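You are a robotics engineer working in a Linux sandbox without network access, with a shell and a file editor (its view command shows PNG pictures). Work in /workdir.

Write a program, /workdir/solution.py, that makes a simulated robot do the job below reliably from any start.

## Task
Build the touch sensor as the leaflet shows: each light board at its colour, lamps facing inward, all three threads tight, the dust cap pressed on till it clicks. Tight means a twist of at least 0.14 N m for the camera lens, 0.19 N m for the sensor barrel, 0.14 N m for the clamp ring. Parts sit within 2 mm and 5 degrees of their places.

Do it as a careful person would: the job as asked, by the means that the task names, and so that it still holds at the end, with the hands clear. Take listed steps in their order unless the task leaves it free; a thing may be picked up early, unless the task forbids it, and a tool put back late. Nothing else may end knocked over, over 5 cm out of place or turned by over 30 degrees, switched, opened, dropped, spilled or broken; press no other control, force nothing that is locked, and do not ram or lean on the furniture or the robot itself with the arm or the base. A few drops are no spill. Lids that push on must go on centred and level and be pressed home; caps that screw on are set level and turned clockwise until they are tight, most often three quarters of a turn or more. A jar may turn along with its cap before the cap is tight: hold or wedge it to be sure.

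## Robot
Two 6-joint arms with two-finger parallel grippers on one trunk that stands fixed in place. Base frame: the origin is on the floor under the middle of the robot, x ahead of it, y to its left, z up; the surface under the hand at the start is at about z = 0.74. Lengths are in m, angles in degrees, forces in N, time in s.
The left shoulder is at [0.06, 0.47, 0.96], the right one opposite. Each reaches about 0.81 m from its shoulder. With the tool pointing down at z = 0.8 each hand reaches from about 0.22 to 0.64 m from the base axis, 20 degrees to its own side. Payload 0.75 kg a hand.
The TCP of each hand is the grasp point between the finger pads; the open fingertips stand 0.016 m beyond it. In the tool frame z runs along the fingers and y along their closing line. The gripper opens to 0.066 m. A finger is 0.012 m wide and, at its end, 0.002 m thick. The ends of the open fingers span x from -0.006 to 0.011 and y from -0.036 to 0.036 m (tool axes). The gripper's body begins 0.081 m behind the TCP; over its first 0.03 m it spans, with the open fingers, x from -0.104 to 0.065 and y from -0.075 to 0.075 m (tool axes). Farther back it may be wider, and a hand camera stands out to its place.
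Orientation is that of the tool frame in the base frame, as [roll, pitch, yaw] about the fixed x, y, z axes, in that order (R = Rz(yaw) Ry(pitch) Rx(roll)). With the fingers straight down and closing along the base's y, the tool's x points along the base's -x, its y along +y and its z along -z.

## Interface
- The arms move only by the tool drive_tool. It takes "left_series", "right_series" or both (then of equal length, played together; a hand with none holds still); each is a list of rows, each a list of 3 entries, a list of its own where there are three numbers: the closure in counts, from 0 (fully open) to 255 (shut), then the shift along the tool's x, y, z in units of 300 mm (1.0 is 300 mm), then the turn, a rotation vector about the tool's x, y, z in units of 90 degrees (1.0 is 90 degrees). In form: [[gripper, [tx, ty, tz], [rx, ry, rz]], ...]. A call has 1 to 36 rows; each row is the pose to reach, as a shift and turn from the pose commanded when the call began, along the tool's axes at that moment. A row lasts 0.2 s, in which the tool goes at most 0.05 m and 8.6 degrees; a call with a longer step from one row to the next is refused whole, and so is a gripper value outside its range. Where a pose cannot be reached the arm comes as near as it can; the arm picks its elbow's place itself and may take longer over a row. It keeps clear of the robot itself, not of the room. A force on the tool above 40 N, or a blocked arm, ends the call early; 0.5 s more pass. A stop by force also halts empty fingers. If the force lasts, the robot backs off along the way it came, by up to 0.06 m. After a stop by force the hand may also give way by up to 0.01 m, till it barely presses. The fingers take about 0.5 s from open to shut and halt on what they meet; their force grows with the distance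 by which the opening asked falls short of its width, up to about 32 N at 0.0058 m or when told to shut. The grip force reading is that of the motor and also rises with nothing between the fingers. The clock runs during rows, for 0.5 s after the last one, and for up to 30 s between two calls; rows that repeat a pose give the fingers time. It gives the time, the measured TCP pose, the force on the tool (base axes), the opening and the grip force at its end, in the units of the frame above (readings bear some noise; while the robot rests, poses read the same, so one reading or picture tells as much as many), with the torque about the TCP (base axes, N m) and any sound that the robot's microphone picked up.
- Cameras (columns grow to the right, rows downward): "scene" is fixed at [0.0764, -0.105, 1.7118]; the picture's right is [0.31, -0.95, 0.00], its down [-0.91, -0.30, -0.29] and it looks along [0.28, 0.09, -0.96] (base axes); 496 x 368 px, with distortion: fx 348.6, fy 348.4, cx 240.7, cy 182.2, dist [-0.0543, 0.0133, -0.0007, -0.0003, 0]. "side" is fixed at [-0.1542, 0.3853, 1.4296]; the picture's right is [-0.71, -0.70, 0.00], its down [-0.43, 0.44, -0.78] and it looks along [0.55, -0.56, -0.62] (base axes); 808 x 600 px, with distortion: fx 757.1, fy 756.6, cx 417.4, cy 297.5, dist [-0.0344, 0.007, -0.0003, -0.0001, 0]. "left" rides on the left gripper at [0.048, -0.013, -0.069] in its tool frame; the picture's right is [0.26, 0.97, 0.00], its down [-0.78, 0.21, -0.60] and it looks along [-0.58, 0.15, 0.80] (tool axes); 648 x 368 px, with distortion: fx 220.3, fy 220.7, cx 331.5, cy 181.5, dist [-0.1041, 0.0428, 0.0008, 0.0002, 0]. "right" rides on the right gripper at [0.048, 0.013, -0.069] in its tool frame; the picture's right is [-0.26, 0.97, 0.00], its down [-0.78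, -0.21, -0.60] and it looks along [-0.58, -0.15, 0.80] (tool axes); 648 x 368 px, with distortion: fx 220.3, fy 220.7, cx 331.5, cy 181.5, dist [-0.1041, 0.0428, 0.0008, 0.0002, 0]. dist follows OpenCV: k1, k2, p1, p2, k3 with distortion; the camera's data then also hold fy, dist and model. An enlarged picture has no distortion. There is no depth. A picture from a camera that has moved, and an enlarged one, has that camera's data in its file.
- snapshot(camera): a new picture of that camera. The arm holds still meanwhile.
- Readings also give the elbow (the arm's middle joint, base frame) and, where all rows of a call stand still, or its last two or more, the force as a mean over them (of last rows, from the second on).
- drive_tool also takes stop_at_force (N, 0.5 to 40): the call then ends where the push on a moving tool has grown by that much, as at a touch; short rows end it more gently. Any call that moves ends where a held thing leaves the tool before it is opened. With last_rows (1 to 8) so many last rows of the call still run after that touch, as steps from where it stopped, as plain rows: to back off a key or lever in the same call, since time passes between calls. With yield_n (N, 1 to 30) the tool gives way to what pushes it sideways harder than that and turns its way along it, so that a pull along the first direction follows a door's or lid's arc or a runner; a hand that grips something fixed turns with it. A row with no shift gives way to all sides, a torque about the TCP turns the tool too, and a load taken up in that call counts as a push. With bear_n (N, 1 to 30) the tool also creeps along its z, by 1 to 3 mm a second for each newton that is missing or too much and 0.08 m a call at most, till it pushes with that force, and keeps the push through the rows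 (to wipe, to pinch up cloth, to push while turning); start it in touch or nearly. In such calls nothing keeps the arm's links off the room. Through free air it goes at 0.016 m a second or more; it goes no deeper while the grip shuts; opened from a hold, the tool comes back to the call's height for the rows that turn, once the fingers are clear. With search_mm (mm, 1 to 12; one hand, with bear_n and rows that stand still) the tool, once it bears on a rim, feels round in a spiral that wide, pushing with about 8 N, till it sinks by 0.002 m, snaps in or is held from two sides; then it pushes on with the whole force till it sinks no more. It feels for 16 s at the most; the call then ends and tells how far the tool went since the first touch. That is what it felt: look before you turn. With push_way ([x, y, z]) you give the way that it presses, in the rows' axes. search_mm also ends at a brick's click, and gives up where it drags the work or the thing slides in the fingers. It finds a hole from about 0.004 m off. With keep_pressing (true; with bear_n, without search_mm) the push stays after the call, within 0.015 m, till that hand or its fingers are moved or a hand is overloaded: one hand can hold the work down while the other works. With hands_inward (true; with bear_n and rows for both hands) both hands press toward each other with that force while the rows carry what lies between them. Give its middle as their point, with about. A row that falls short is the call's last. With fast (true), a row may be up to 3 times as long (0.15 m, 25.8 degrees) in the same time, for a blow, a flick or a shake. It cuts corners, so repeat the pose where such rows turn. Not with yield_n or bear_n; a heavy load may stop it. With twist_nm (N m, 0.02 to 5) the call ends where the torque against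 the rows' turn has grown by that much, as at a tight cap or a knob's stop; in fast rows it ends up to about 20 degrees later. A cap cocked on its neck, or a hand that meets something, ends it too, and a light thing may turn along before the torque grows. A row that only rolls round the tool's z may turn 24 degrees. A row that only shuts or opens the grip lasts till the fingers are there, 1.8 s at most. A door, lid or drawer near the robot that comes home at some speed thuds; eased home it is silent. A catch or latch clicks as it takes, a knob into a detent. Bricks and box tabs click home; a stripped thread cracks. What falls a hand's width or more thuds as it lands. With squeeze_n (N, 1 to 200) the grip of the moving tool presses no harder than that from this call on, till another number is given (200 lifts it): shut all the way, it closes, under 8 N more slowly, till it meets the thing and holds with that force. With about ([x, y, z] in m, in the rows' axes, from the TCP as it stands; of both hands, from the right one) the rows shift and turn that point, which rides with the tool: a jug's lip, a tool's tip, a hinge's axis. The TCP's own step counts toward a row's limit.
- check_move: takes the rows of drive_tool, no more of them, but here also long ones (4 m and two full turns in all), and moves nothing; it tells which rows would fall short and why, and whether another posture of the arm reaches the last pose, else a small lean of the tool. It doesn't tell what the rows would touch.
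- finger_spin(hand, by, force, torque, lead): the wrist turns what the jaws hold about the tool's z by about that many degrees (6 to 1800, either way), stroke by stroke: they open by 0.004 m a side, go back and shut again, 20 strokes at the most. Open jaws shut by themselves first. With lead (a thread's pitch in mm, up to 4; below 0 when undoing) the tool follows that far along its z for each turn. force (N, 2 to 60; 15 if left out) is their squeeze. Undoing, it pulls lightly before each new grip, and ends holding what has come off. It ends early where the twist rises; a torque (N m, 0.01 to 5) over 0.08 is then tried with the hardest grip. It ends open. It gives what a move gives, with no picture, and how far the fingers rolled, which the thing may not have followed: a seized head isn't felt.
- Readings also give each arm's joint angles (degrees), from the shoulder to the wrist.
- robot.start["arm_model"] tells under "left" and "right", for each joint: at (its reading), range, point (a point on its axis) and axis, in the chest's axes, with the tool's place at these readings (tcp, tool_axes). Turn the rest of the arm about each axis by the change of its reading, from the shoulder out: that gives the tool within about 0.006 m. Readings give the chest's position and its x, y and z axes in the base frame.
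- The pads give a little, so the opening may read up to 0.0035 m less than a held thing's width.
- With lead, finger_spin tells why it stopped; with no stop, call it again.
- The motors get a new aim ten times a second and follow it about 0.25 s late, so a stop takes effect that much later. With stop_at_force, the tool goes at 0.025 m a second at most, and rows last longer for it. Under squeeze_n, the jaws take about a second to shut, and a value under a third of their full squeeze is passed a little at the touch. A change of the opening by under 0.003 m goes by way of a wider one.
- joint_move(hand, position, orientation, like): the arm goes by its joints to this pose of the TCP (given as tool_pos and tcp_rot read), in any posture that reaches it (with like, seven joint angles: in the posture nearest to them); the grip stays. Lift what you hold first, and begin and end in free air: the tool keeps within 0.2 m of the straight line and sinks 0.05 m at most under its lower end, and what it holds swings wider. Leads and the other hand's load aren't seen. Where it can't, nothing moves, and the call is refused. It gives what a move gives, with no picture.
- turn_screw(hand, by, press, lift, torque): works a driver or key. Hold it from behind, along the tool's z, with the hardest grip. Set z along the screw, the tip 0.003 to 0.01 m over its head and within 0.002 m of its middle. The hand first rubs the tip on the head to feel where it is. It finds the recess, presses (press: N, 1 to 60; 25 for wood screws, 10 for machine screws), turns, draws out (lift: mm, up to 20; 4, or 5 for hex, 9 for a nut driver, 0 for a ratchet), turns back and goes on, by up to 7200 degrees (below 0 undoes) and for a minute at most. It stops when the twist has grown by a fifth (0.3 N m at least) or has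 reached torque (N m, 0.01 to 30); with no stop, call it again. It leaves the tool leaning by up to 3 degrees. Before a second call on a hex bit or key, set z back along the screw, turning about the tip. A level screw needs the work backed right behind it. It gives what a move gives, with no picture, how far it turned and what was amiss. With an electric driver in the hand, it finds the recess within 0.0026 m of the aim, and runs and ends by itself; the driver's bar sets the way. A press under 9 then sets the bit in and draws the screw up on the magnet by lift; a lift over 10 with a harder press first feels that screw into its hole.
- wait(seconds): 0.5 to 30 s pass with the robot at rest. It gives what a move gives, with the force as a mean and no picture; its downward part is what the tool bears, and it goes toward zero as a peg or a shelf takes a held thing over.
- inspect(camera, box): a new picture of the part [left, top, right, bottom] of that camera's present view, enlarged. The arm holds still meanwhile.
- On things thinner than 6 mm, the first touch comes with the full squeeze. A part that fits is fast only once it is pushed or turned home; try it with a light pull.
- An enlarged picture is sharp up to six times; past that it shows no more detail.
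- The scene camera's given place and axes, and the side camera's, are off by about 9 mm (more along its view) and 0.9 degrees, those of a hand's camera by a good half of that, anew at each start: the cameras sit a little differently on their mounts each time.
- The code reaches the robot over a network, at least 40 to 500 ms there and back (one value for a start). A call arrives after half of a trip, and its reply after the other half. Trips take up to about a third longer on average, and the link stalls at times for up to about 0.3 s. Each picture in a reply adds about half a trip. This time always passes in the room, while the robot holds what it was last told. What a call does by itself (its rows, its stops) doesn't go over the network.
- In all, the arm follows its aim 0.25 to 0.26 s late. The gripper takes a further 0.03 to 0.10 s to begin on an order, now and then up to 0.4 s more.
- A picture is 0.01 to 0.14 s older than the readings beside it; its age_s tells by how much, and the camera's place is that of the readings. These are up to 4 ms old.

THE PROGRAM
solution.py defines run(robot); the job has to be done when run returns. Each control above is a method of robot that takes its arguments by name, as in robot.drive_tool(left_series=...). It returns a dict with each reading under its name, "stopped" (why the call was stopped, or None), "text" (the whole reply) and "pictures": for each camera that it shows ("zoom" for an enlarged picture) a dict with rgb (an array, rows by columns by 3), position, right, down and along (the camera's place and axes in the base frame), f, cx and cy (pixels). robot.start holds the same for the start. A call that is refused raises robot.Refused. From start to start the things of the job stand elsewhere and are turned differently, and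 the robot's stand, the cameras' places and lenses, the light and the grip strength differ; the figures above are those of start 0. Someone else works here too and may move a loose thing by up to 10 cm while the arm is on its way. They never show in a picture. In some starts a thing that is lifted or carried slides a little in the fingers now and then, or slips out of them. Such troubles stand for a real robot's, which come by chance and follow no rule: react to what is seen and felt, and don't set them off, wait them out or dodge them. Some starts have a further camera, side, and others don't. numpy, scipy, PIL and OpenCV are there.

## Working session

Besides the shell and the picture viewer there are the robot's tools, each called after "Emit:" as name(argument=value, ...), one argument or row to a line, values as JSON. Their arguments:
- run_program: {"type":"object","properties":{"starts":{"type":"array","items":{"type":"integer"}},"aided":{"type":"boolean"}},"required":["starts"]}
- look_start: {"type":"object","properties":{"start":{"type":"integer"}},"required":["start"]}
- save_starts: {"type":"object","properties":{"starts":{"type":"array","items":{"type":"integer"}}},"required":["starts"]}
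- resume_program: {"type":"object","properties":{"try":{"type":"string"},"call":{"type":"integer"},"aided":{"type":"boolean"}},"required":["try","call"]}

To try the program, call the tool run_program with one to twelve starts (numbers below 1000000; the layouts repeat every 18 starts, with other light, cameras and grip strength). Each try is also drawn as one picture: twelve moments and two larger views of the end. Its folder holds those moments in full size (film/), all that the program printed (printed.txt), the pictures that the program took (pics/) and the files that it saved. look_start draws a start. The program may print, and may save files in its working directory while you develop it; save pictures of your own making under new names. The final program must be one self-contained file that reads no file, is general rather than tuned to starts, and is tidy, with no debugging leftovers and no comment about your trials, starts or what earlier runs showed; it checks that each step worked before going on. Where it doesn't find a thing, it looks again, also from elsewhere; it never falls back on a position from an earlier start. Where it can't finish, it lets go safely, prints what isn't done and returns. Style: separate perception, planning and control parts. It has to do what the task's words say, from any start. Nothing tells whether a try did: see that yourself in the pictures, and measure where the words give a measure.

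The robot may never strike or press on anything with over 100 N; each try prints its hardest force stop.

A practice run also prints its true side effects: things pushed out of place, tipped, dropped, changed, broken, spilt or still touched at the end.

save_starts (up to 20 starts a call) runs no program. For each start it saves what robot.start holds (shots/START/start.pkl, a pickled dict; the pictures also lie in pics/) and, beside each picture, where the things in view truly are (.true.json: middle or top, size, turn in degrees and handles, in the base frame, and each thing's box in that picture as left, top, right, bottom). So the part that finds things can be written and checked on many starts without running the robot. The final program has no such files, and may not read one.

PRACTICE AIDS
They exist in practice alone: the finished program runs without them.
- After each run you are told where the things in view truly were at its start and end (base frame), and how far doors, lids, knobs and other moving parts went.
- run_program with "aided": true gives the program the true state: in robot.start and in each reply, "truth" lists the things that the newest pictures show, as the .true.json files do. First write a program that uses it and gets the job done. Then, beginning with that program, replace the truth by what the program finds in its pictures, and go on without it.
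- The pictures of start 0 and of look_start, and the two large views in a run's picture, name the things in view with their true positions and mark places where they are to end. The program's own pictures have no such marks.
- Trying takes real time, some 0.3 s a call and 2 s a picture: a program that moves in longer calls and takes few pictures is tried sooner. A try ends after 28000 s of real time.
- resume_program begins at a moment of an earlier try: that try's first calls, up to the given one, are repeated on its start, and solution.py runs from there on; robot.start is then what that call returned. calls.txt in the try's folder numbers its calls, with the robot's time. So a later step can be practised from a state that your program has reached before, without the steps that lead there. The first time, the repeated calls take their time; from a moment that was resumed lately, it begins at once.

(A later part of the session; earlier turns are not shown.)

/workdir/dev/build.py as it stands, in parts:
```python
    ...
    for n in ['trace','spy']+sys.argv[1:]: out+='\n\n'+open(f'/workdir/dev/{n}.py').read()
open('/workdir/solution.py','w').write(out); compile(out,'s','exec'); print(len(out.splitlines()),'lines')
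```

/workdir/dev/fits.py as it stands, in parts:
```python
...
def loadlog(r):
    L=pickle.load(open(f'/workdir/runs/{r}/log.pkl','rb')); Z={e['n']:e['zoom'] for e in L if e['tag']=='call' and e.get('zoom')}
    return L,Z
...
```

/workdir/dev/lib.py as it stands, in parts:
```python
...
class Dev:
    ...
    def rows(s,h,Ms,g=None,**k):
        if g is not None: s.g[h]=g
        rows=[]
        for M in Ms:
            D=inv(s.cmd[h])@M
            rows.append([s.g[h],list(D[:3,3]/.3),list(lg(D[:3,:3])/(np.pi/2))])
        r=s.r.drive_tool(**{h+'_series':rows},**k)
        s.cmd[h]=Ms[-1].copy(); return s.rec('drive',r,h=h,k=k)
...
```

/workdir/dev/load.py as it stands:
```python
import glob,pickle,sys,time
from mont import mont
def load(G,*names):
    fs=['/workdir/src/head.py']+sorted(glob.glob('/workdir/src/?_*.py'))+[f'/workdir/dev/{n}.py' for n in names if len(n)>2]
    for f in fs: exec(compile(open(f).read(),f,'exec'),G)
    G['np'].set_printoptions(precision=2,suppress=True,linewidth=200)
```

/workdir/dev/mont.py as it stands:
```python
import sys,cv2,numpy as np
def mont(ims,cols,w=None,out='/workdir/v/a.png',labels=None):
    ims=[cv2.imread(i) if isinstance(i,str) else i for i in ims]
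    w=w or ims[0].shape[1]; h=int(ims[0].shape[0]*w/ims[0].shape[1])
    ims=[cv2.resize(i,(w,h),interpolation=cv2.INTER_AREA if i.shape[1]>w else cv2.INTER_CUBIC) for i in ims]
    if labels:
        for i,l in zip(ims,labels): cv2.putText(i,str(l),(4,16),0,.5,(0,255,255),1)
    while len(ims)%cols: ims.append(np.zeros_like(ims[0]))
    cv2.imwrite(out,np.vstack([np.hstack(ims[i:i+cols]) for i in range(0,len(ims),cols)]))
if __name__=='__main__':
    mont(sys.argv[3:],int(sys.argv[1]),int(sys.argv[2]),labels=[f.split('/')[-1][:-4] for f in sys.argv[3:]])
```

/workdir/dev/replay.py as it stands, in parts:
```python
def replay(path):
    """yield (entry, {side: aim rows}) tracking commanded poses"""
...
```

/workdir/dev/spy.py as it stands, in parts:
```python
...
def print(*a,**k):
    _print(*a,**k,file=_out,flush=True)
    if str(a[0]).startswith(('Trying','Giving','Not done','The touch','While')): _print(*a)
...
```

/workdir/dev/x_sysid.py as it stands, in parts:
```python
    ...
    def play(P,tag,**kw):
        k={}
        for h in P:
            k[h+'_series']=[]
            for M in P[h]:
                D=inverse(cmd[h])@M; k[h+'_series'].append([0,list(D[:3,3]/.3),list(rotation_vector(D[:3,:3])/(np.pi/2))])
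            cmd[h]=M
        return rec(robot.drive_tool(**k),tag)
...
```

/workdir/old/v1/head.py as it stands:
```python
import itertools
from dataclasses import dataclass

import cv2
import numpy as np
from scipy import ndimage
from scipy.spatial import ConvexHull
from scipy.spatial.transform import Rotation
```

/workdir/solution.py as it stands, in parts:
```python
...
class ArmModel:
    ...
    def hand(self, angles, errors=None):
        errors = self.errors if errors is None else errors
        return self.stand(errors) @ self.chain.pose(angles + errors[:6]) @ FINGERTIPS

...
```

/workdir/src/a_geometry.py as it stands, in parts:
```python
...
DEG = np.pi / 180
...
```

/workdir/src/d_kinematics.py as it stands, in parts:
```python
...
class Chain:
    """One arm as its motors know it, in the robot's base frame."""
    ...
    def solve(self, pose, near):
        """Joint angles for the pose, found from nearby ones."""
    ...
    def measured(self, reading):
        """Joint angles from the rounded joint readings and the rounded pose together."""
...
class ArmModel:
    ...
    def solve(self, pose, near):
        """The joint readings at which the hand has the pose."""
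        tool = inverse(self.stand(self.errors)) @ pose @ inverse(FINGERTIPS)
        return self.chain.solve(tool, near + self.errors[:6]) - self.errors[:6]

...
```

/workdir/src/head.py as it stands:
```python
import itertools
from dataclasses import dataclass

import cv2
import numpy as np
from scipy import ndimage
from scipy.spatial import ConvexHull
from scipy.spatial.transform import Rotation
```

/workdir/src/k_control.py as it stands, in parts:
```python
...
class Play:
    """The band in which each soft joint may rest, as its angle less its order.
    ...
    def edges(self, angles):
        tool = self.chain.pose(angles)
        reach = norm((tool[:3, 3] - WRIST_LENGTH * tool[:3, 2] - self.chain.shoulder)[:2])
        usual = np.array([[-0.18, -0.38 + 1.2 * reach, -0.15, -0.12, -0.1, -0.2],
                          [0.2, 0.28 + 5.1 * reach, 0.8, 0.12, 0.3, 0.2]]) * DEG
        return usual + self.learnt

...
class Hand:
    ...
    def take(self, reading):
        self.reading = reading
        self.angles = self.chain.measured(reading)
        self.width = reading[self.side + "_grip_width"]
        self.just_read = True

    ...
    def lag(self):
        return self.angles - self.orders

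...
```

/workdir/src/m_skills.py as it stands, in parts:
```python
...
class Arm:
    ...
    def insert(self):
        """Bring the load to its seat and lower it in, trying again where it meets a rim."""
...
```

View /workdir/v/a.png

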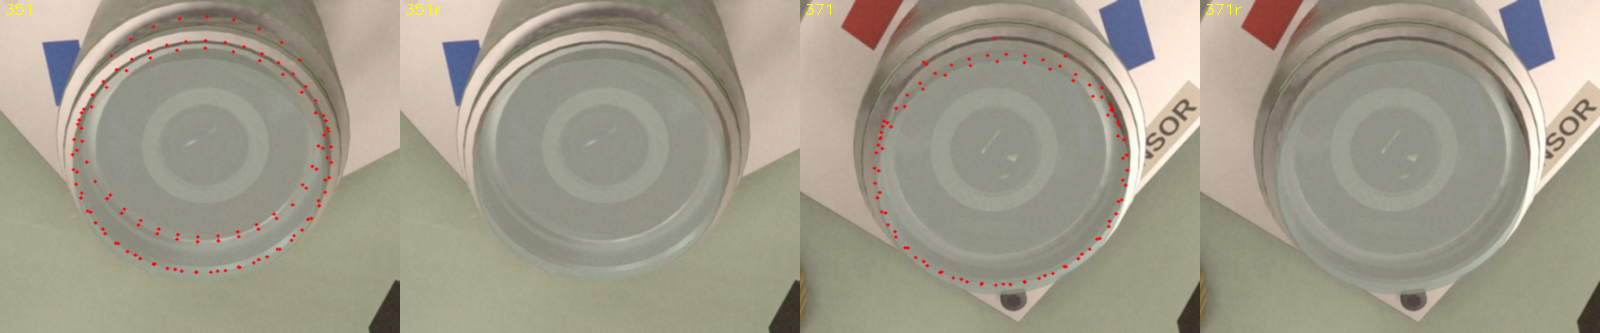

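```bash
cd /workdir; sed -n 236,296p runs/031_start8/out.txt | cut -c1-140; cat dev/lags.py | head -40
```

```text
PLACE diffuser ring r45 c2.3 t 1311
  travel#579 right [-1.8  0.4 -2.2][-0.1  0.3  0.1] [ 33.9  57.7  60.6  46.4  25.7 -61.8]
   see#580 diffuser ring 0.82 120 [ 0.5 -0.3  0.3][-0. -0.  0.]
   see#581 diffuser ring 0.80 120 [-0.1 -0.   0.2][-0.1 -0.   0. ]
  at grip [-0.4 -0.3 -1.8][ 0.1  0.1 -0.1]
  gripped 24.5 18.2
  travel#588 right [-2.9  1.1 -4.7][0.1 0.5 0.1] [ 55.5  49.2  69.5 -48.8  39.1  78. ]
   see#590 base 0.91 217 [-0.1 -0.1 -0.2][-0.1  0.   0. ]
   see#591 diffuser ring held 0.81 105 [-0.6  0.   0.4][-0.1 -0.2  0.1]
   sunk#592 to 50.7 [-1.8  2.8 48.8][0.2 0.  0. ]
   sunk#593 to 35.6 [ 0.4  5.  47.7][ 0.9 -0.7  0.6]
   see#597 diffuser ring held 0.77 100 [ 0.1 -0.4 -1.3][ 1.7  5.1 -2. ]
   sunk#598 to 50.7 [-2.   1.1 48.1][0.1 0.3 0.1]
   sunk#599 to 35.6 [ 3.2  2.5 44.8][ 0.7 -0.6 -0. ]
   see#606 base 0.91 185 [-0.  -0.3  0.2][-0.1  0.   0. ]
   see#607 diffuser ring 0.27 118 [0.1 0.8 4.6][ 0.1  3.7 -0.1]
  travel#608 right [-0.   1.9  0.8][ 0.3 -0.3 -0.1] [ 53.7  45.6  66.7 -19.8  51.8  56.1]
   see#609 base 0.94 310 [-0.  -0.   0.2][-0.  0. -0.]
   see#610 diffuser ring 0.39 119 [-1.1  0.4  5.1][-0.7  9.7 -0.3]
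  travel#611 right [-0.1 -0.8 -2.9][-0.4  0.2  0.1] [ 35.8  51.7  55.7  25.8  58.  -63.3]
   see#612 base 0.88 318 [-0.2 -0.   0.1][0.1 0.  0.1]
   see#613 diffuser ring 0.81 119 [2.5 0.7 1.8][-0.1 12.1 -0.6]
  INSPECT diffuser ring [ 2.6 -0.2  1.8][ 4.1 11.4 -0.6] TRUTH [502.   1.] z [34. 53.] yaw 117.0 tilt 12
Trying again: the diffuser ring is 4.2 mm and 12.1 degrees off its seat.
PLACE diffuser ring l40 c1.1 t 1382
  travel#616 right [ 0.4 -0.5  1.2][ 0.2 -0.1  0. ] [-29.7 -12.1 110.9   3.6  81.2 -13. ]
  travel#617 left [-5.2  1.1 -2.2][-0.   0.3 -0.2] [ 49.5  49.2  62.8 -13.1  40.7  42.5]
  at grip [-3.   2.9 -1.9][ 0.2  0.1 -0. ]
  gripped 24.5 17.1
  travel#622 left [-3.9  0.5 -2.3][-0.   0.3 -0.1] [ 55.3  48.9  68.  -40.5  40.4  75.3]
   see#624 base 0.94 246 [-0.2  0.1  0.2][ 0.  0. -0.]
   see#625 diffuser ring held 0.78 99 [0.1 0.1 1.1][-0.1 -0.5  0.1]
   sunk#626 to 50.7 [-2.5  0.7 49.6][-0.   0.  -0.1]
   sunk#627 to 35.6 [-1.4 -0.5 35.6][-0.3  0.1 -0. ]
   see#632 base 0.94 230 [-0.1 -0.2  0.3][ 0.  0. -0.]
   see#633 diffuser ring 0.84 109 [-1.3 -0.5  0.5][ 0.  -0.1 -0. ]
  INSPECT diffuser ring [-1.4  0.2  0.5][-0.  -0.1 -0. ] TRUTH [497.  -1.] z [36. 48.] yaw 128.0 tilt 0
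KEEP place red light board call 633
PLACE red light board l40 c3.9 az0 lo24 ah5 dr4 t 1421
  travel#634 left [-1.5 -0.3 -0.4][-0.4  0.1 -0.1] [ 60.8  31.9 105.2 -59.6  37.9 112.4]
   see#635 red light board 0.89 84 [-1.1  0.5 -0.1][ 0.3 -0.4  0.7]
   see#636 red light board 0.85 84 [0. 0. 0.][ 0.1 -0.2  0. ]
  at grip [-1.7 -2.1  0.5][-0.3 -0.  -0.4]
  gripped 15.1 18.6
  travel#642 left [-2.   0.6 -2.4][ 0.1  0.2 -0.1] [ 54.7  54.1  53.1 -37.3  53.2  75.3]
   see#644 base 0.91 54 [-0.4 -0.4  0.2][-0.   0.3  0. ]
   see#645 red light board held 0.85 100 [-0.5  1.2  0.6][-2.2 -1.8  1.4]
   sunk#646 to 43.6 [-2.   0.9 40. ][ 0.2  0.3 -0.2]
   sunk#647 to 28.2 [-0.1  0.7 27.6][-0.1 -0.1  0.2]
   sunk#648 to 23.8 [-0.  -0.6 23.3][-0.4  0.  -0.1]
   see#650 red light board held 0.86 43 [ 0.5  0.1 -0.2][-0.1  1.9 -0.1]
   straighten [-0.3 -0.6  4.4][-0.2  1.9 -0.1]
   see#652 red light board held 0.90 24 [-2.3 -0.6  1.4][-1.1 -6.7 -1.6]
   straighten [-1.7  0.3  4.2][-0.4 -6.2  2.1]
   see#654 red light board held 0.96 24 [-0.9 -0.2  0.4][-0.3 -2.7 -0.7]
   straighten [-1.9  0.4  1.6][-0.1 -2.2  0.8]
   see#656 red light board held 0.96 24 [-0.3 -0.1  0.1][ 0.  -0.8 -0.1]
   straighten [-1.9  0.3  0.8][ 0.1 -0.7  0. ]
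   see#661 base 0.89 158 [-0.2 -0.5  0.2][-0.   0.1 -0. ]
   see#662 red light board 0.97 37 [-0.5 -0.1  0.6][-0.2 -0.6 -2.4]
  INSPECT red light board [-0.5 -0.1  0.6][-0.2 -0.6 -2.4] TRUTH [515.   0.] z [18. 47.] yaw -92.0 tilt 0
import sys; sys.path.insert(0,'/workdir/dev')
from load import *; load(globals(),'replay')
s0,E=replay(sys.argv[1]+'/log.pkl'); a,b=int(sys.argv[2]),int(sys.argv[3]); KS=np.array([3,2.4,3,.75,1.6,.75])
Ks={h:Chain(s0,h) for h in('left','right')}; prev=None
for e in E:
    if e['tag']!='call' or not a<=e['n']<=b: continue
    h=next((h for h in Ks if h+'_series' in e['args'] or e['args'].get('hand')==h),None)
    if h is None: continue
    K=Ks[h]; q=K.measured(e['r']); o=K.solve(e['aim'][h],q); t=torques(K,e['r'])
    if prev is not None: print(e['n'],len(e['rows'].get(h,[])),'%.1f'%(e['r']['t']-prev[2]),'do',(o-prev[1])/DEG,'lag',(q-o)/DEG,'c',((q-o)/DEG-t/KS),'tq',t.round(1))
    prev=q,o,e['r']['t']
```

```bash
cd /workdir; cat dev/replay.py; cat > /tmp/l.py <<'E'
import sys; sys.path.insert(0,'/workdir/dev')
from load import *; load(globals(),'replay')
s0,E=replay('/workdir/runs/'+sys.argv[1]+'/log.pkl'); a,b=int(sys.argv[2]),int(sys.argv[3]); side=sys.argv[4]
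K=Chain(s0,side); P=Play(K); prev=None
np.set_printoptions(precision=1)
for e in E:
    if e['tag']!='call': continue
    if not(side+'_series' in e['args'] or e['args'].get('hand')==side): continue
    q=K.measured(e['r']); o=K.solve(e['aim'][side],q); rows=e['rows'].get(side,[])
    if prev is not None and a<=e['n']<=b and len(rows)>2:
        o3=K.solve(rows[-3],o); lo,hi=P.edges(q)/DEG; lag=(q-o)/DEG
        print(e['n'],len(rows),'dq',((q-prev)/DEG)[:3],'last',((o-o3)/DEG)[:3],' '.join('%5.2f(%5.2f..%5.2f)'%(lag[j],lo[j],hi[j]) for j in range(3)),'%5.2f %5.2f %5.2f'%tuple(lag[3:]))
    prev=q
E
python3 /tmp/l.py 031_start8 616 716 left
```

```text
def replay(path):
    """yield (entry, {side: aim rows}) tracking commanded poses"""
    L=pickle.load(open(path,'rb')); s0=L[0]['r']; aim={h:read_pose(s0,h) for h in('left','right')}; out=[]
    for e in L[1:]:
        if e['tag']=='call':
            a=e['args']; e['rows']={}
            if e['name']=='joint_move': aim[a['hand']]=frame(a['position'],Rotation.from_euler('xyz',a['orientation'],degrees=True).as_matrix())
            if e['name']=='drive_tool':
                for h in aim:
                    if h+'_series' in a:
                        e['rows'][h]=[aim[h]@frame(np.array(r[1])*.3,rotation(np.array(r[2])*90*DEG)) for r in a[h+'_series']]; aim[h]=e['rows'][h][-1]
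                        if e['r']['stopped']: aim[h]=read_pose(e['r'],h)
            e['aim']=dict(aim)
        out.append(e)
    return s0,out
def torques(K,r):
    h=K.side; T,J=K.motion(K.measured(r)); w=np.r_[r.get(h+'_mean force',r[h+'_wrist_force']),r[h+'_ft_torque']]
    return J.T@np.r_[w[:3],w[3:]+np.cross(-.2*T[:3,2],w[:3])]
617 32 dq [ 79.1  65.2 -52.1] last [ 0.9  0.8 -0.7] -0.01(-0.18.. 0.20) -0.25( 0.27.. 3.05)  2.34(-0.15.. 0.80)  0.18 -0.43 -0.01
619 8 dq [-0.2  2.2  0.6] last [-0.   0.4  0.1]  0.31(-0.18.. 0.20)  0.05( 0.27.. 3.06)  1.23(-0.15.. 0.80) -0.21 -0.48  0.26
621 9 dq [ 0.  -3.   0.6] last [ 0.  -0.3 -0.1]  0.17(-0.18.. 0.20)  2.17( 0.27.. 3.04)  1.74(-0.15.. 0.80)  0.01 -0.66 -0.04
622 8 dq [5.9 0.3 3.9] last [1.  0.7 0.6] -0.01(-0.18.. 0.20)  0.01( 0.26.. 3.00)  0.78(-0.15.. 0.80)  0.06 -0.04  0.17
623 5 dq [-0.1  1.1 -0.1] last [-0.1  0.7 -0.4]  0.29(-0.18.. 0.20)  0.02( 0.26.. 3.00)  1.61(-0.15.. 0.80)  0.63 -0.06 -0.30
626 6 dq [-0.   0.4  0. ] last [-0.   0.3  0.2]  0.33(-0.18.. 0.20) -0.05( 0.26.. 3.00)  1.61(-0.15.. 0.80) -0.30 -0.12  0.44
627 20 dq [-0.1  1.7 -0.5] last [-0.   0.1 -0. ]  0.26(-0.18.. 0.20)  0.00( 0.26.. 3.01)  1.45(-0.15.. 0.80)  0.12 -0.14  0.14
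630 12 dq [ 0.1 -3.4  0.2] last [ 0.  -0.3 -0.1]  0.12(-0.18.. 0.20)  2.70( 0.26.. 2.99)  1.32(-0.15.. 0.80) -0.23 -0.25  0.58
634 10 dq [  5.6 -16.7  36.9] last [ 0.7 -2.   4.5] -0.08(-0.18.. 0.20)  2.05( 0.12.. 2.39)  0.52(-0.15.. 0.80) -0.18 -0.23  0.43
638 7 dq [ 0.5  3.2 -0.7] last [-0.   0.7 -0. ]  0.15(-0.18.. 0.20) -0.01( 0.12.. 2.39)  1.36(-0.15.. 0.80) -0.09 -0.35  0.27
641 9 dq [-0.1 -3.2  0.5] last [ 0.  -0.5 -0. ]  0.10(-0.18.. 0.20)  2.06( 0.12.. 2.39)  0.74(-0.15.. 0.80) -0.20 -0.66  0.70
642 15 dq [ -6.6  21.9 -52.1] last [-0.1  1.6 -3.2]  0.31(-0.18.. 0.20)  0.06( 0.30.. 3.16)  1.84(-0.15.. 0.80) -0.29 -0.58  0.70
643 5 dq [-0.1  0.6  0. ] last [-0.   0.5 -0.2]  0.20(-0.18.. 0.20) -0.14( 0.30.. 3.16)  1.61(-0.15.. 0.80)  0.02 -0.15  0.27
646 12 dq [-0.7 -0.2  3. ] last [-0.   0.1  0. ]  0.38(-0.18.. 0.20) -0.09( 0.29.. 3.13)  1.26(-0.15.. 0.80) -0.00 -0.38  0.27
647 9 dq [-0.   1.3  0.2] last [0.  0.2 0.2]  0.31(-0.18.. 0.20) -0.05( 0.29.. 3.13)  1.30(-0.15.. 0.80) -0.32 -0.33  0.70
648 7 dq [-0.1  0.5 -0.1] last [-0.   0.2 -0.1]  0.24(-0.18.. 0.20) -0.02( 0.29.. 3.13)  1.63(-0.15.. 0.80) -0.25 -0.68  0.80
651 11 dq [ 0.7 -1.1  3. ] last [ 0.1 -0.   0.2]  0.01(-0.18.. 0.20)  2.02( 0.28.. 3.10)  1.86(-0.15.. 0.80)  0.15 -0.70  0.52
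653 31 dq [-2.   1.6 -5.6] last [-0.   0.  -0.1]  0.36(-0.18.. 0.20)  0.06( 0.30.. 3.16)  1.81(-0.15.. 0.80) -0.12 -0.54  0.64
655 13 dq [-0.7  1.  -2.7] last [-0.1  0.1 -0.2]  0.44(-0.18.. 0.20) -0.06( 0.30.. 3.18)  1.79(-0.15.. 0.80) -0.42 -0.47  0.68
659 9 dq [ 0.  -2.9  0.7] last [ 0.  -0.3 -0.1]  0.12(-0.18.. 0.20)  1.96( 0.30.. 3.17)  2.67(-0.15.. 0.80) -0.19 -1.36  0.60
663 36 dq [-19.9 -17.6  27.9] last [-0.7 -0.3  0.9]  0.26(-0.18.. 0.20)  1.98( 0.22.. 2.81)  0.78(-0.15.. 0.80) -0.26 -0.37  0.03
664 4 dq [-0.   3.4  1.4] last [0.  0.8 0.3]  0.07(-0.18.. 0.20) -0.11( 0.21.. 2.81)  1.07(-0.15.. 0.80) -0.05 -0.53 -0.10
668 8 dq [-0.4  2.9 -0.7] last [-0.   0.5  0. ]  0.18(-0.18.. 0.20)  0.16( 0.22.. 2.82)  0.48(-0.15.. 0.80) -0.13  0.14 -0.06
671 9 dq [-0.  -2.4 -0.5] last [ 0.  -0.4 -0.1]  0.11(-0.18.. 0.20)  2.53( 0.22.. 2.83)  1.23(-0.15.. 0.80) -0.01 -0.63 -0.52
672 25 dq [ 12.2   2.5 -12.3] last [ 0.3  0.1 -0.3] -0.11(-0.18.. 0.20)  0.09( 0.26.. 2.98)  1.77(-0.15.. 0.80)  0.42 -0.02 -0.77
673 5 dq [0.1 0.8 1.1] last [0.  0.4 0.1] -0.03(-0.18.. 0.20) -0.00( 0.25.. 2.97)  1.41(-0.15.. 0.80)  0.19 -0.35 -0.58
676 10 dq [-0.6  3.2 -3.8] last [-0.   0.2  0.1]  0.16(-0.18.. 0.20)  0.33( 0.27.. 3.03)  1.15(-0.15.. 0.80)  0.18 -0.02 -0.05
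677 8 dq [ 0.1  1.5 -0.7] last [-0.   0.2  0.3] -0.17(-0.18.. 0.20)  0.14( 0.27.. 3.04)  0.71(-0.15.. 0.80)  0.52 -0.58 -0.52
678 14 dq [ 0.1 -0.   0.3] last [0.  0.1 0. ] -0.13(-0.18.. 0.20) -0.86( 0.27.. 3.04)  0.82(-0.15.. 0.80)  0.61 -0.42 -0.79
679 6 dq [0.  0.  0.3] last [-0.   0.2  0.2] -0.02(-0.18.. 0.20) -1.40( 0.27.. 3.03)  0.38(-0.15.. 0.80)  0.40 -0.09 -0.43
680 4 dq [-0.  -0.1  0.6] last [-0.   0.   0.5]  0.05(-0.18.. 0.20) -1.54( 0.27.. 3.03) -0.02(-0.15.. 0.80)  0.48 -0.16 -0.54
681 8 dq [-0.  -0.6 -1.4] last [-0.  -0.1 -0.3]  0.08(-0.18.. 0.20)  2.63( 0.27.. 3.04)  1.56(-0.15.. 0.80)  0.44 -0.99 -0.89
683 8 dq [-0.1 -0.3  3.3] last [-0.   0.2  0. ]  0.12(-0.18.. 0.20) -0.32( 0.26.. 3.00)  1.31(-0.15.. 0.80)  0.36 -0.57 -0.70
684 14 dq [ 0.1  1.2 -0.7] last [ 0.   0.1 -0. ]  0.03(-0.18.. 0.20) -0.13( 0.26.. 3.01)  1.48(-0.15.. 0.80)  0.18 -0.16 -0.18
688 11 dq [ 0.1 -3.1 -0.5] last [ 0.  -0.3 -0.1]  0.12(-0.18.. 0.20)  2.30( 0.26.. 3.01)  1.69(-0.15.. 0.80)  0.22 -0.57 -0.50
692 13 dq [7.7 0.7 3. ] last [0.8 0.1 0.2]  0.01(-0.18.. 0.20)  0.01( 0.26.. 2.98)  1.11(-0.15.. 0.80)  0.27 -1.06  0.23
696 8 dq [-0.8  0.5  1.8] last [-0.   0.5  0.1]  0.27(-0.18.. 0.20)  0.23( 0.25.. 2.96)  0.72(-0.15.. 0.80)  0.11 -0.35 -0.24
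698 9 dq [ 0.  -2.3 -0.5] last [ 0.  -0.3 -0.1]  0.17(-0.18.. 0.20)  2.48( 0.25.. 2.96)  1.48(-0.15.. 0.80)  0.06 -0.96  0.22
699 29 dq [  1.2   2.7 -11.3] last [0.  0.6 1.4]  0.11(-0.18.. 0.20) -0.32( 0.28.. 3.08)  1.60(-0.15.. 0.80) -0.03 -0.49 -0.00
700 5 dq [-0.2  1.2 -0.4] last [-0.1  0.5 -0.3]  0.32(-0.18.. 0.20)  0.08( 0.28.. 3.09)  1.78(-0.15.. 0.80)  0.11 -0.05 -0.16
703 8 dq [-0.3  1.9 -0.8] last [-0.   0.2  0.1]  0.19(-0.18.. 0.20)  0.29( 0.28.. 3.11)  1.38(-0.15.. 0.80) -0.08 -0.58  0.22
704 7 dq [-0.   0.8  0.5] last [-0.   0.2  0.1]  0.31(-0.18.. 0.20) -0.11( 0.28.. 3.10)  1.12(-0.15.. 0.80) -0.02 -0.85 -0.30
705 6 dq [-0.   0.3 -0.5] last [-0.   0.2 -0.1]  0.31(-0.18.. 0.20) -0.25( 0.29.. 3.11)  1.54(-0.15.. 0.80) -0.17 -0.64 -0.09
706 3 dq [ 0.   0.1 -0.1] last [0.  0.2 0.2]  0.31(-0.18.. 0.20) -0.42( 0.29.. 3.11)  1.16(-0.15.. 0.80) -0.17 -0.31 -0.01
707 3 dq [-0.   0.6  0.2] last [0.  0.1 0.4]  0.28(-0.18.. 0.20)  0.08( 0.29.. 3.11)  0.82(-0.15.. 0.80) -0.19 -0.25  0.06
711 9 dq [ 0.  -2.1 -0.4] last [ 0.  -0.3 -0.1]  0.10(-0.18.. 0.20)  2.36( 0.28.. 3.11)  1.88(-0.15.. 0.80)  0.06 -0.72  0.12
715 4 dq [ 0.  -0.6 -0.1] last [ 0.  -0.3 -0.2]  0.11(-0.18.. 0.20)  2.43( 0.28.. 3.10)  1.90(-0.15.. 0.80) -0.05 -0.87  0.21
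```

```bash
cd /workdir; cat > /tmp/k.py <<'E'
import sys,gzip,re,types; sys.path.insert(0,'/workdir/dev')
import os; os.chdir('/tmp')
src=open('/workdir/solution.py').read()
import pickle,glob
class U(pickle.Unpickler):
    def find_class(s,m,n):
        if n in G and m.startswith(('sol','__','prog')): return G[n]
        return super().find_class(m,n)
m=types.ModuleType('solution'); sys.modules['solution']=m; G=m.__dict__; exec(src,G); G['SPY'].append(None)
import numpy as np
for r in sys.argv[1:]:
  for f in sorted(glob.glob(f'/workdir/runs/{r}/keep_*.pkl'),key=lambda f:int(re.findall(r'\d+',f)[-1])):
    n,st,tr,job=U(gzip.open(f,'rb')).load()
    sys.stdout.write('%d '%n+' | '.join(str((a.hand.play.learnt[:,:5]/G['DEG']).T.round(1).tolist()).replace(', ',' ') for a in job.arms.values())+'\n')
E
python3 /tmp/k.py 031_start8 031_start9
```

```text
Traceback (most recent call last):
  File "/tmp/k.py", line 13, in <module>
    n,st,tr,job=U(gzip.open(f,'rb')).load()
                ~~~~~~~~~~~~~~~~~~~~~~~~~^^
  File "/tmp/k.py", line 8, in find_class
    return super().find_class(m,n)
           ~~~~~~~~~~~~~~~~~~^^^^^
ModuleNotFoundError: No module named '<run_path>'
```

```bash
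cd /workdir; sed -i "s/if n in G and m.startswith(('sol','__','prog')): return G\[n\]/if m.startswith('<run'): return G[n]/" /tmp/k.py; python3 /tmp/k.py 031_start8 031_start9
```

```text
51 [[-0.0 -0.0] [0.1 0.0] [-0.0 -0.0] [-0.0 0.0] [-0.0 0.0]] | [[0.0 -0.0] [0.0 -0.0] [0.0 0.0] [0.1 0.1] [-0.1 -0.1]]
73 [[-0.0 -0.0] [0.2 0.1] [-0.1 -0.1] [-0.1 -0.1] [0.0 0.1]] | [[-0.0 -0.0] [-0.0 -0.0] [0.0 0.1] [0.0 0.1] [-0.1 -0.1]]
98 [[-0.0 -0.1] [0.1 0.0] [-0.1 -0.1] [-0.1 -0.1] [0.0 0.1]] | [[-0.0 -0.0] [0.0 -0.0] [0.1 0.1] [0.1 0.1] [-0.1 -0.0]]
578 [[-0.0 -0.1] [0.1 0.0] [-0.1 -0.1] [-0.1 -0.1] [0.0 0.1]] | [[-0.2 -0.1] [-0.1 -0.1] [0.1 0.2] [-0.1 -0.1] [-0.1 -0.0]]
633 [[0.0 0.0] [-0.1 -0.2] [0.3 0.3] [-0.1 -0.0] [-0.1 -0.1]] | [[-0.2 -0.1] [-0.2 -0.1] [-0.0 -0.0] [-0.1 -0.1] [-0.0 -0.0]]
662 [[0.1 0.1] [-0.2 -0.3] [0.5 0.6] [-0.2 -0.1] [-0.4 -0.4]] | [[-0.2 -0.1] [-0.2 -0.1] [-0.0 -0.0] [-0.1 -0.1] [-0.0 -0.0]]
691 [[0.1 0.1] [-0.4 -0.4] [0.6 0.8] [0.0 0.1] [-0.5 -0.5]] | [[-0.2 -0.1] [-0.2 -0.1] [-0.0 -0.0] [-0.1 -0.1] [-0.0 -0.0]]
737 [[0.1 0.1] [-0.4 -0.4] [0.8 0.9] [0.0 0.1] [-0.6 -0.6]] | [[-0.2 -0.1] [-0.2 -0.1] [0.1 0.0] [-0.1 -0.0] [-0.2 -0.2]]
760 [[0.1 0.1] [-0.4 -0.4] [0.8 0.9] [0.0 0.1] [-0.6 -0.6]] | [[-0.1 -0.1] [-0.2 -0.2] [0.2 0.1] [-0.0 0.0] [-0.2 -0.2]]
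868 [[0.1 0.1] [-0.4 -0.4] [0.8 0.9] [0.0 0.1] [-0.6 -0.6]] | [[-0.2 -0.1] [-0.3 -0.2] [0.2 0.3] [-0.0 0.0] [-0.1 -0.0]]
910 [[0.1 0.1] [-0.4 -0.4] [0.8 0.9] [0.0 0.1] [-0.6 -0.6]] | [[-0.2 -0.1] [-0.0 -0.1] [0.1 0.2] [-0.1 0.0] [-0.1 0.0]]
933 [[0.1 0.1] [-0.4 -0.4] [0.8 0.9] [0.0 0.1] [-0.6 -0.6]] | [[-0.2 -0.1] [0.1 -0.0] [-0.0 0.1] [-0.1 -0.0] [-0.0 0.0]]
956 [[0.1 0.1] [-0.4 -0.4] [0.8 1.0] [0.1 0.1] [-0.5 -0.5]] | [[-0.2 -0.1] [0.1 -0.0] [-0.0 0.1] [-0.1 -0.0] [-0.0 0.0]]
1053 [[0.2 0.1] [-0.4 -0.4] [1.0 1.2] [0.1 0.2] [-0.6 -0.5]] | [[-0.2 -0.1] [0.1 -0.0] [-0.0 0.1] [-0.1 -0.0] [-0.0 0.0]]
1074 [[0.1 0.1] [-0.4 -0.4] [0.9 1.1] [0.1 0.2] [-0.5 -0.5]] | [[-0.2 -0.1] [0.1 -0.0] [0.1 0.2] [0.0 0.1] [-0.1 -0.0]]
51 [[-0.0 -0.0] [0.0 0.0] [0.0 0.0] [-0.0 -0.0] [-0.1 -0.1]] | [[-0.0 -0.0] [0.0 -0.0] [0.1 0.0] [0.0 0.0] [-0.1 -0.0]]
72 [[0.0 -0.0] [0.0 -0.0] [0.1 0.1] [-0.0 -0.0] [-0.2 -0.2]] | [[-0.0 -0.0] [-0.0 -0.0] [0.1 0.0] [0.0 0.0] [-0.1 -0.0]]
93 [[0.0 -0.0] [-0.0 -0.0] [0.1 0.1] [-0.0 -0.0] [-0.3 -0.3]] | [[-0.0 -0.0] [-0.0 -0.0] [0.1 0.0] [0.0 0.0] [-0.1 -0.0]]
154 [[0.0 0.0] [-0.1 -0.0] [0.1 0.1] [-0.0 -0.0] [-0.2 -0.2]] | [[-0.0 -0.0] [-0.0 -0.0] [0.1 0.0] [0.0 0.0] [-0.1 -0.0]]
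176 [[0.0 0.0] [-0.1 -0.1] [0.2 0.1] [-0.0 -0.0] [-0.2 -0.2]] | [[-0.0 -0.0] [0.1 0.0] [0.1 0.0] [-0.2 -0.2] [-0.1 -0.1]]
201 [[0.0 0.0] [0.0 -0.0] [0.1 0.1] [-0.1 -0.0] [-0.1 -0.1]] | [[-0.0 -0.0] [0.0 -0.0] [0.1 0.0] [-0.2 -0.2] [-0.1 -0.1]]
224 [[0.0 0.0] [-0.0 -0.0] [0.1 0.1] [-0.1 -0.0] [-0.2 -0.2]] | [[-0.0 -0.0] [0.0 -0.0] [0.1 0.0] [-0.2 -0.2] [-0.1 -0.1]]
247 [[0.1 0.0] [-0.0 -0.0] [0.1 0.1] [-0.1 -0.0] [-0.2 -0.2]] | [[-0.0 -0.0] [0.0 -0.0] [0.1 0.0] [-0.2 -0.2] [-0.1 -0.1]]
269 [[0.1 0.1] [0.1 0.0] [0.0 0.0] [-0.1 -0.0] [-0.1 -0.1]] | [[-0.0 -0.0] [0.0 -0.0] [0.1 0.0] [-0.2 -0.2] [-0.1 -0.1]]
330 [[0.1 0.1] [0.0 0.1] [-0.0 -0.1] [-0.1 -0.0] [-0.1 -0.1]] | [[-0.0 -0.0] [0.0 -0.0] [0.1 0.0] [-0.2 -0.2] [-0.1 -0.1]]
371 [[0.1 0.1] [0.0 0.0] [0.1 0.0] [-0.1 -0.0] [-0.1 -0.2]] | [[-0.0 -0.0] [0.0 -0.0] [0.1 0.0] [-0.2 -0.2] [-0.1 -0.1]]
391 [[0.1 0.1] [0.0 0.1] [0.1 -0.0] [-0.2 -0.1] [-0.1 -0.1]] | [[-0.0 -0.0] [0.0 -0.0] [0.1 0.0] [-0.2 -0.2] [-0.1 -0.1]]
413 [[0.1 0.1] [0.0 0.1] [0.1 0.0] [-0.1 -0.1] [-0.2 -0.2]] | [[-0.0 -0.0] [0.0 -0.0] [0.1 0.0] [-0.2 -0.2] [-0.1 -0.1]]
475 [[0.1 0.1] [0.0 0.1] [-0.0 -0.1] [-0.1 -0.1] [-0.1 -0.2]] | [[-0.0 -0.0] [0.0 -0.0] [0.1 0.0] [-0.2 -0.2] [-0.1 -0.1]]
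498 [[0.1 0.1] [-0.0 0.0] [0.0 -0.0] [-0.1 -0.1] [-0.1 -0.2]] | [[-0.0 -0.0] [0.0 -0.0] [0.1 0.0] [-0.0 0.0] [-0.1 -0.1]]
```

```bash
cd /workdir; grep -E "travel|sunk|at grip" runs/031_start9/out.txt | cut -c1-70 | sed 's/\]\[.*//' | paste - - - | head -40; cat > /tmp/m.py <<'E'
import pickle,numpy as np
L=pickle.load(open('/workdir/runs/031_start8/log.pkl','rb')); p=None
for e in L:
    if e['tag']=='call' and 74<=e['n']<=617 and 'left_tool_pos' in e['r']:
        x=e['r']['left_tool_pos'],e['r']['left_tcp_rot']
        if x!=p: print(e['n'],e['name'],x,e['r']['stopped'] and 1)
        p=x
E
python3 /tmp/m.py | head -30
```

```text
  travel#11 left [ 1.2 -2.2  1.9	  travel#31 left [ 0.2  0.2 -0.4	  travel#32 right [ 0.1  0.4 -0.6
  travel#52 right [-1.3 -1.   1.2	  travel#53 left [ 0.1 -0.4  0.7	  at grip [ 0.2 -0.5  0.2
  travel#61 left [-1.5 -1.2 -0.7	   sunk#65 to 28.2 [ 0.7 -0.9 28.3	   sunk#66 to 17.7 [-0.2  0.4 17.9
  travel#73 left [-0.6 -0.4 -0.8	  at grip [ 0.9  0.8 -0.7	  travel#81 left [-0.2 -0.7 -0.9
   sunk#85 to 42.6 [-1.2  2.1 40.5	   sunk#86 to 37.9 [ 0.9  0.3 38.8	  travel#94 left [-0.7  0.   0.6
  travel#156 left [-1.6 -1.5  0.6	  travel#157 right [ 0.3  0.9 -0.4	  at grip [ 0.6 -0.1  0.2
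  travel#165 right [-0.2  1.2 -1. 	   sunk#169 to 50.7 [ 0.5  0.8 51.3	   sunk#170 to 35.6 [ 1.   0.4 36.2
  travel#178 right [-0.3  0.8  0.9	  travel#179 left [ 0.9  0.1 -0.3	  at grip [-0.8 -0.4  0.4
  travel#187 left [-0.6  0.3 -1.2	   sunk#191 to 44.4 [ 1.9  0.6 44.2	   sunk#192 to 28.2 [-1.   0.6 27.2
   sunk#193 to 21.8 [-0.2 -0.3 22.1	  travel#202 left [ 1.8 -1.   0.5	  at grip [-0.2 -0.  -0.1
  travel#211 left [-0.5 -0.5  0. 	   sunk#215 to 44.4 [-1.4  2.  43.7	   sunk#216 to 28.2 [-0.6  0.9 27.4
   sunk#217 to 18.0 [-0.7  0.1 19. 	  travel#225 left [-0.5 -0.2  0.6	  at grip [ 0.2  0.7 -0.6
  travel#233 left [-0.3  0.5 -1.3	   sunk#237 to 44.4 [-2.2 -0.6 42.6	   sunk#238 to 28.2 [ 0.1  0.6 27.6
   sunk#239 to 18.0 [ 0.1  0.1 19.2	  travel#248 left [-0.5  0.3  0.3	  at grip [-0.1 -0.1  0.1
  travel#256 left [-1.3 -0.6 -1.9	   sunk#260 to 44.4 [-1.4  0.9 41.9	   sunk#261 to 28.2 [ 0.4  0.9 27.1
   sunk#262 to 18.7 [ 0.1 -0.1 19.2	  travel#270 left [-1.5  1.8 -4.4	  travel#331 left [-0.8  0.6 -0.2
  at grip [ 1.8 -0.1 -0.4	  travel#339 left [-0.3  0.4 -1.6	   sunk#343 to 60.7 [-0.3  0.3 58. 
   sunk#344 to 55.7 [-0.6  0.4 55.5	  travel#354 left [-0.7 -0.2  0.3	  at grip [ 0.4 -0.5 -0.6
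  travel#360 left [ 0.4 -0.7 -0.1	   sunk#364 to 60.7 [-0.9  1.2 59.7	   sunk#365 to 51.4 [-0.2  0.3 52.4
  travel#373 left [ 0.   0.8 -1.5	  at grip [-2.4 -0.3  0.3	  travel#380 left [ 1.3 -0.7  0.1
   sunk#384 to 69.5 [ 0.2  1.3 68.3	   sunk#385 to 63.5 [ 0.6  0.1 64.3	  travel#392 left [ 1.   0.7 -0.6
  at grip [ 1.1  1.7 -1.2	  travel#400 left [ 0.8 -0.7 -0.2	   sunk#404 to 78.2 [-0.7  0.  77.3
   sunk#405 to 60.7 [-0.7  1.1 59. 	   sunk#406 to 54.7 [ 0.  -0.1 55.4	  travel#414 left [-0.2 -0.6  0. 
  travel#477 left [-0.6 -1.2  0.1	  travel#478 right [-0.5  0.5 -0.8	  at grip [0.6 3.  0.7
  travel#487 right [ 0.2 -0.9 -3.5	   sunk#491 to 82.5 [-0.8 -0.2 80.4	   sunk#492 to 71.2 [-0.3 -0.7 71.9
  travel#499 right [ 0.1 -0.6  0.1	  travel#500 left [-0.1 -0.8 -0.8	  travel#519 left [-0.   0.1 -0.2
  travel#537 left [-0.6  0.6 -0.2	  travel#557 left [-0.9  0.9  0.3	  travel#576 left [ 0.3  0.6 -0.7
  travel#592 left [-0.8  0.6 -1.3	  travel#611 left [-0.2 -0.8  0.1	
74 drive_tool ([0.306, 0.5971, 1.0187], [-177.0, 2.0, -156.1]) None
75 drive_tool ([0.3045, 0.5965, 1.0182], [-177.0, 1.9, -156.1]) None
78 drive_tool ([0.3043, 0.5964, 1.0182], [-177.1, 1.8, -156.1]) None
79 drive_tool ([0.304, 0.5964, 1.0182], [-177.1, 1.8, -156.1]) None
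80 drive_tool ([0.3041, 0.5966, 1.0184], [-177.1, 1.8, -156.1]) None
81 drive_tool ([0.304, 0.5965, 1.0184], [-177.1, 1.8, -156.1]) None
82 drive_tool ([0.3039, 0.5965, 1.0184], [-177.1, 1.8, -156.1]) None
83 drive_tool ([0.3038, 0.5965, 1.0184], [-177.1, 1.8, -156.1]) None
84 drive_tool ([0.3036, 0.5965, 1.0185], [-177.1, 1.8, -156.0]) None
85 drive_tool ([0.3032, 0.5963, 1.0185], [-177.1, 1.8, -156.0]) None
86 drive_tool ([0.3032, 0.5963, 1.0186], [-177.1, 1.8, -156.0]) None
89 drive_tool ([0.3031, 0.5963, 1.0187], [-177.1, 1.8, -156.0]) None
90 drive_tool ([0.303, 0.5963, 1.0187], [-177.1, 1.8, -156.0]) None
91 drive_tool ([0.303, 0.5963, 1.0188], [-177.1, 1.8, -156.0]) None
92 drive_tool ([0.3029, 0.5962, 1.0189], [-177.1, 1.9, -156.0]) None
93 drive_tool ([0.3029, 0.5962, 1.019], [-177.1, 1.9, -156.0]) None
95 drive_tool ([0.3026, 0.5962, 1.0192], [-177.1, 1.9, -156.0]) None
99 drive_tool ([0.3025, 0.5962, 1.0194], [-177.1, 1.9, -156.0]) None
101 drive_tool ([0.3025, 0.5962, 1.0195], [-177.1, 1.9, -156.0]) None
102 drive_tool ([0.3025, 0.5962, 1.0196], [-177.1, 1.9, -156.0]) None
104 drive_tool ([0.3025, 0.5962, 1.0196], [-177.1, 2.0, -156.0]) None
105 drive_tool ([0.3025, 0.5962, 1.0197], [-177.1, 2.0, -156.0]) None
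106 drive_tool ([0.3023, 0.5961, 1.0197], [-177.1, 2.0, -156.0]) None
109 drive_tool ([0.3023, 0.5961, 1.0198], [-177.1, 2.0, -156.0]) None
110 drive_tool ([0.3023, 0.5961, 1.0199], [-177.1, 2.0, -156.0]) None
112 drive_tool ([0.3022, 0.5961, 1.02], [-177.1, 2.0, -156.0]) None
114 drive_tool ([0.3022, 0.5961, 1.02], [-177.1, 2.1, -156.0]) None
115 drive_tool ([0.3022, 0.596, 1.0201], [-177.1, 2.1, -156.0]) None
118 drive_tool ([0.3022, 0.596, 1.0202], [-177.1, 2.1, -156.0]) None
121 drive_tool ([0.3024, 0.5961, 1.0203], [-177.1, 2.1, -156.0]) None
```

```bash
cd /workdir; ls runs | tail -22 | tr '\n' ' '; cat > /tmp/ds.py <<'E'
import sys; sys.path.insert(0,'/workdir/dev')
from load import *; load(globals(),'replay')
D={}
for r in sys.argv[1:]:
  s0,E=replay('/workdir/runs/'+r+'/log.pkl')
  for side in('left','right'):
    K=Chain(s0,side); P=Play(K); prev=None; out=[]
    for e in E:
        if e['tag']!='call': continue
        if e['r'].get('stopped'): break
        if not(side+'_series' in e['args'] or e['args'].get('hand')==side): continue
        q=K.measured(e['r']); o=K.solve(e['aim'][side],q); rows=e['rows'].get(side,[])
        if prev is not None and len(rows)>3:
            O=np.array([K.solve(x,o) for x in rows[-4:]]); 
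            out.append(dict(n=e['n'],q=q,lag=q-o,dq=q-prev,last=O[-1]-O[-3],last1=O[-1]-O[-2],edges=P.edges(q),closed=e['args'][side+'_series'][-1][0]==255,rows=len(rows),t=e['r']['t'],w=e['r'][side+'_grip_width']))
        prev=q
    D[r,side]=out; print(r,side,len(out))
pickle.dump(D,open('/tmp/ds.pkl','wb'))
E
python3 /tmp/ds.py $(ls runs | grep -E "^0(29|30|31)")
```

```text
020_start8 021_start8 022_start8 023_start11 023_start2 023_start9 024_start11 024_start8 025_start8 026_start11 026_start8 027_start8 028_start8 029_start11 029_start8 029_start9 030_start11 030_start8 030_start9 031_start3 031_start8 031_start9 029_start11 left 40
029_start11 right 9
029_start8 left 19
029_start8 right 61
029_start9 left 36
029_start9 right 0
030_start11 left 97
030_start11 right 9
030_start8 left 79
030_start8 right 65
030_start9 left 112
030_start9 right 9
031_start3 left 50
031_start3 right 9
031_start8 left 19
031_start8 right 43
031_start9 left 176
031_start9 right 27
```

```bash
cd /workdir; cat > /tmp/ev.py <<'E'
import pickle,numpy as np
np.set_printoptions(precision=3,suppress=True,linewidth=200)
D=pickle.load(open('/tmp/ds.pkl','rb')); DEG=np.pi/180
def ev(slow,fast,L,cross,only=None):
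    R=[[] for _ in range(6)]
    for k,S in D.items():
        g=np.zeros((2,6)); l=np.zeros((2,6)); at=None
        for s in S:
            if abs(s['dq'][5])>25*DEG and abs(s['dq'][0])<30*DEG and s['closed'] and False: continue
            if at is not None: l*=np.exp(-np.abs(s['q']-at)[:5].max()/(L*DEG))
            at=s['q']
            for j in range(6):
                if abs(s['last'][j])<.1*DEG or s['last'][j]*s['last1'][j]<=0 or s['last'][j]*s['dq'][j]<0 and abs(s['dq'][j])<3*DEG: continue
                i=0 if s['last'][j]>0 else 1
                r=(s['lag'][j]-s['edges'][i,j]-g[i,j]-l[i,j])
                if abs(r)>1.2*DEG: continue
                if only is None or only(s,j,i): R[j].append(r/DEG)
                w=np.where(np.arange(2)==i,1,cross)
                g[:,j]+=slow*w*r; l[:,j]+=fast*w*r
    return np.array([np.mean(np.abs(r)) for r in R]),np.array([np.mean(r) for r in R]),[len(r) for r in R]
small=lambda s,j,i: np.abs(s['dq'][:5]).max()<5*DEG
for a in [(0,0,1,0),(.12,0,1,.7),(.12,0,1,0),(.3,0,1,.7),(.3,0,1,0),(.08,.3,10,.7),(.08,.3,10,0),(.08,.6,10,0),(.08,.6,3,0),(.08,.4,30,0),(.08,.4,30,.4),(.08,.4,10,-.4)]:
    print(a,*ev(*a,small))
E
python3 /tmp/ev.py
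```

```text
(0, 0, 1, 0) [0.062 0.16  0.296 0.247 0.244 0.24 ] [-0.033  0.04   0.049 -0.025 -0.068  0.083] [11, 239, 139, 78, 235, 229]
(0.12, 0, 1, 0.7) [0.066 0.147 0.278 0.233 0.22  0.226] [-0.015 -0.001 -0.009 -0.026  0.     0.037] [11, 239, 139, 78, 235, 230]
(0.12, 0, 1, 0) [0.059 0.14  0.264 0.241 0.224 0.222] [-0.017  0.006 -0.008 -0.022 -0.001  0.04 ] [11, 239, 139, 78, 235, 230]
(0.3, 0, 1, 0.7) [0.074 0.147 0.283 0.211 0.22  0.245] [-0.001 -0.01  -0.014 -0.041 -0.005  0.033] [11, 239, 141, 78, 235, 231]
(0.3, 0, 1, 0) [0.072 0.145 0.259 0.237 0.226 0.242] [-0.006 -0.004 -0.006 -0.038 -0.001  0.034] [11, 239, 139, 78, 235, 231]
(0.08, 0.3, 10, 0.7) [0.069 0.148 0.278 0.196 0.215 0.231] [-0.012 -0.006 -0.006 -0.019 -0.004  0.033] [11, 239, 139, 78, 235, 230]
(0.08, 0.3, 10, 0) [0.063 0.139 0.262 0.217 0.217 0.223] [-0.013  0.004 -0.003 -0.02  -0.009  0.038] [11, 239, 139, 78, 235, 230]
(0.08, 0.6, 10, 0) [0.071 0.142 0.264 0.206 0.216 0.231] [-0.006 -0.001 -0.    -0.019 -0.011  0.035] [11, 239, 139, 78, 235, 230]
(0.08, 0.6, 3, 0) [0.063 0.139 0.263 0.221 0.215 0.224] [-0.013  0.005 -0.001 -0.015 -0.01   0.04 ] [11, 239, 139, 78, 235, 230]
(0.08, 0.4, 30, 0) [0.07  0.142 0.26  0.205 0.218 0.227] [-0.01  -0.    -0.002 -0.024 -0.012  0.032] [11, 239, 139, 78, 235, 230]
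(0.08, 0.4, 30, 0.4) [0.072 0.146 0.278 0.193 0.216 0.232] [-0.009 -0.007 -0.012 -0.024 -0.009  0.03 ] [11, 239, 141, 78, 235, 230]
(0.08, 0.4, 10, -0.4) [0.065 0.139 0.259 0.228 0.223 0.223] [-0.013  0.009  0.005 -0.019 -0.017  0.044] [11, 239, 139, 78, 235, 230]
```

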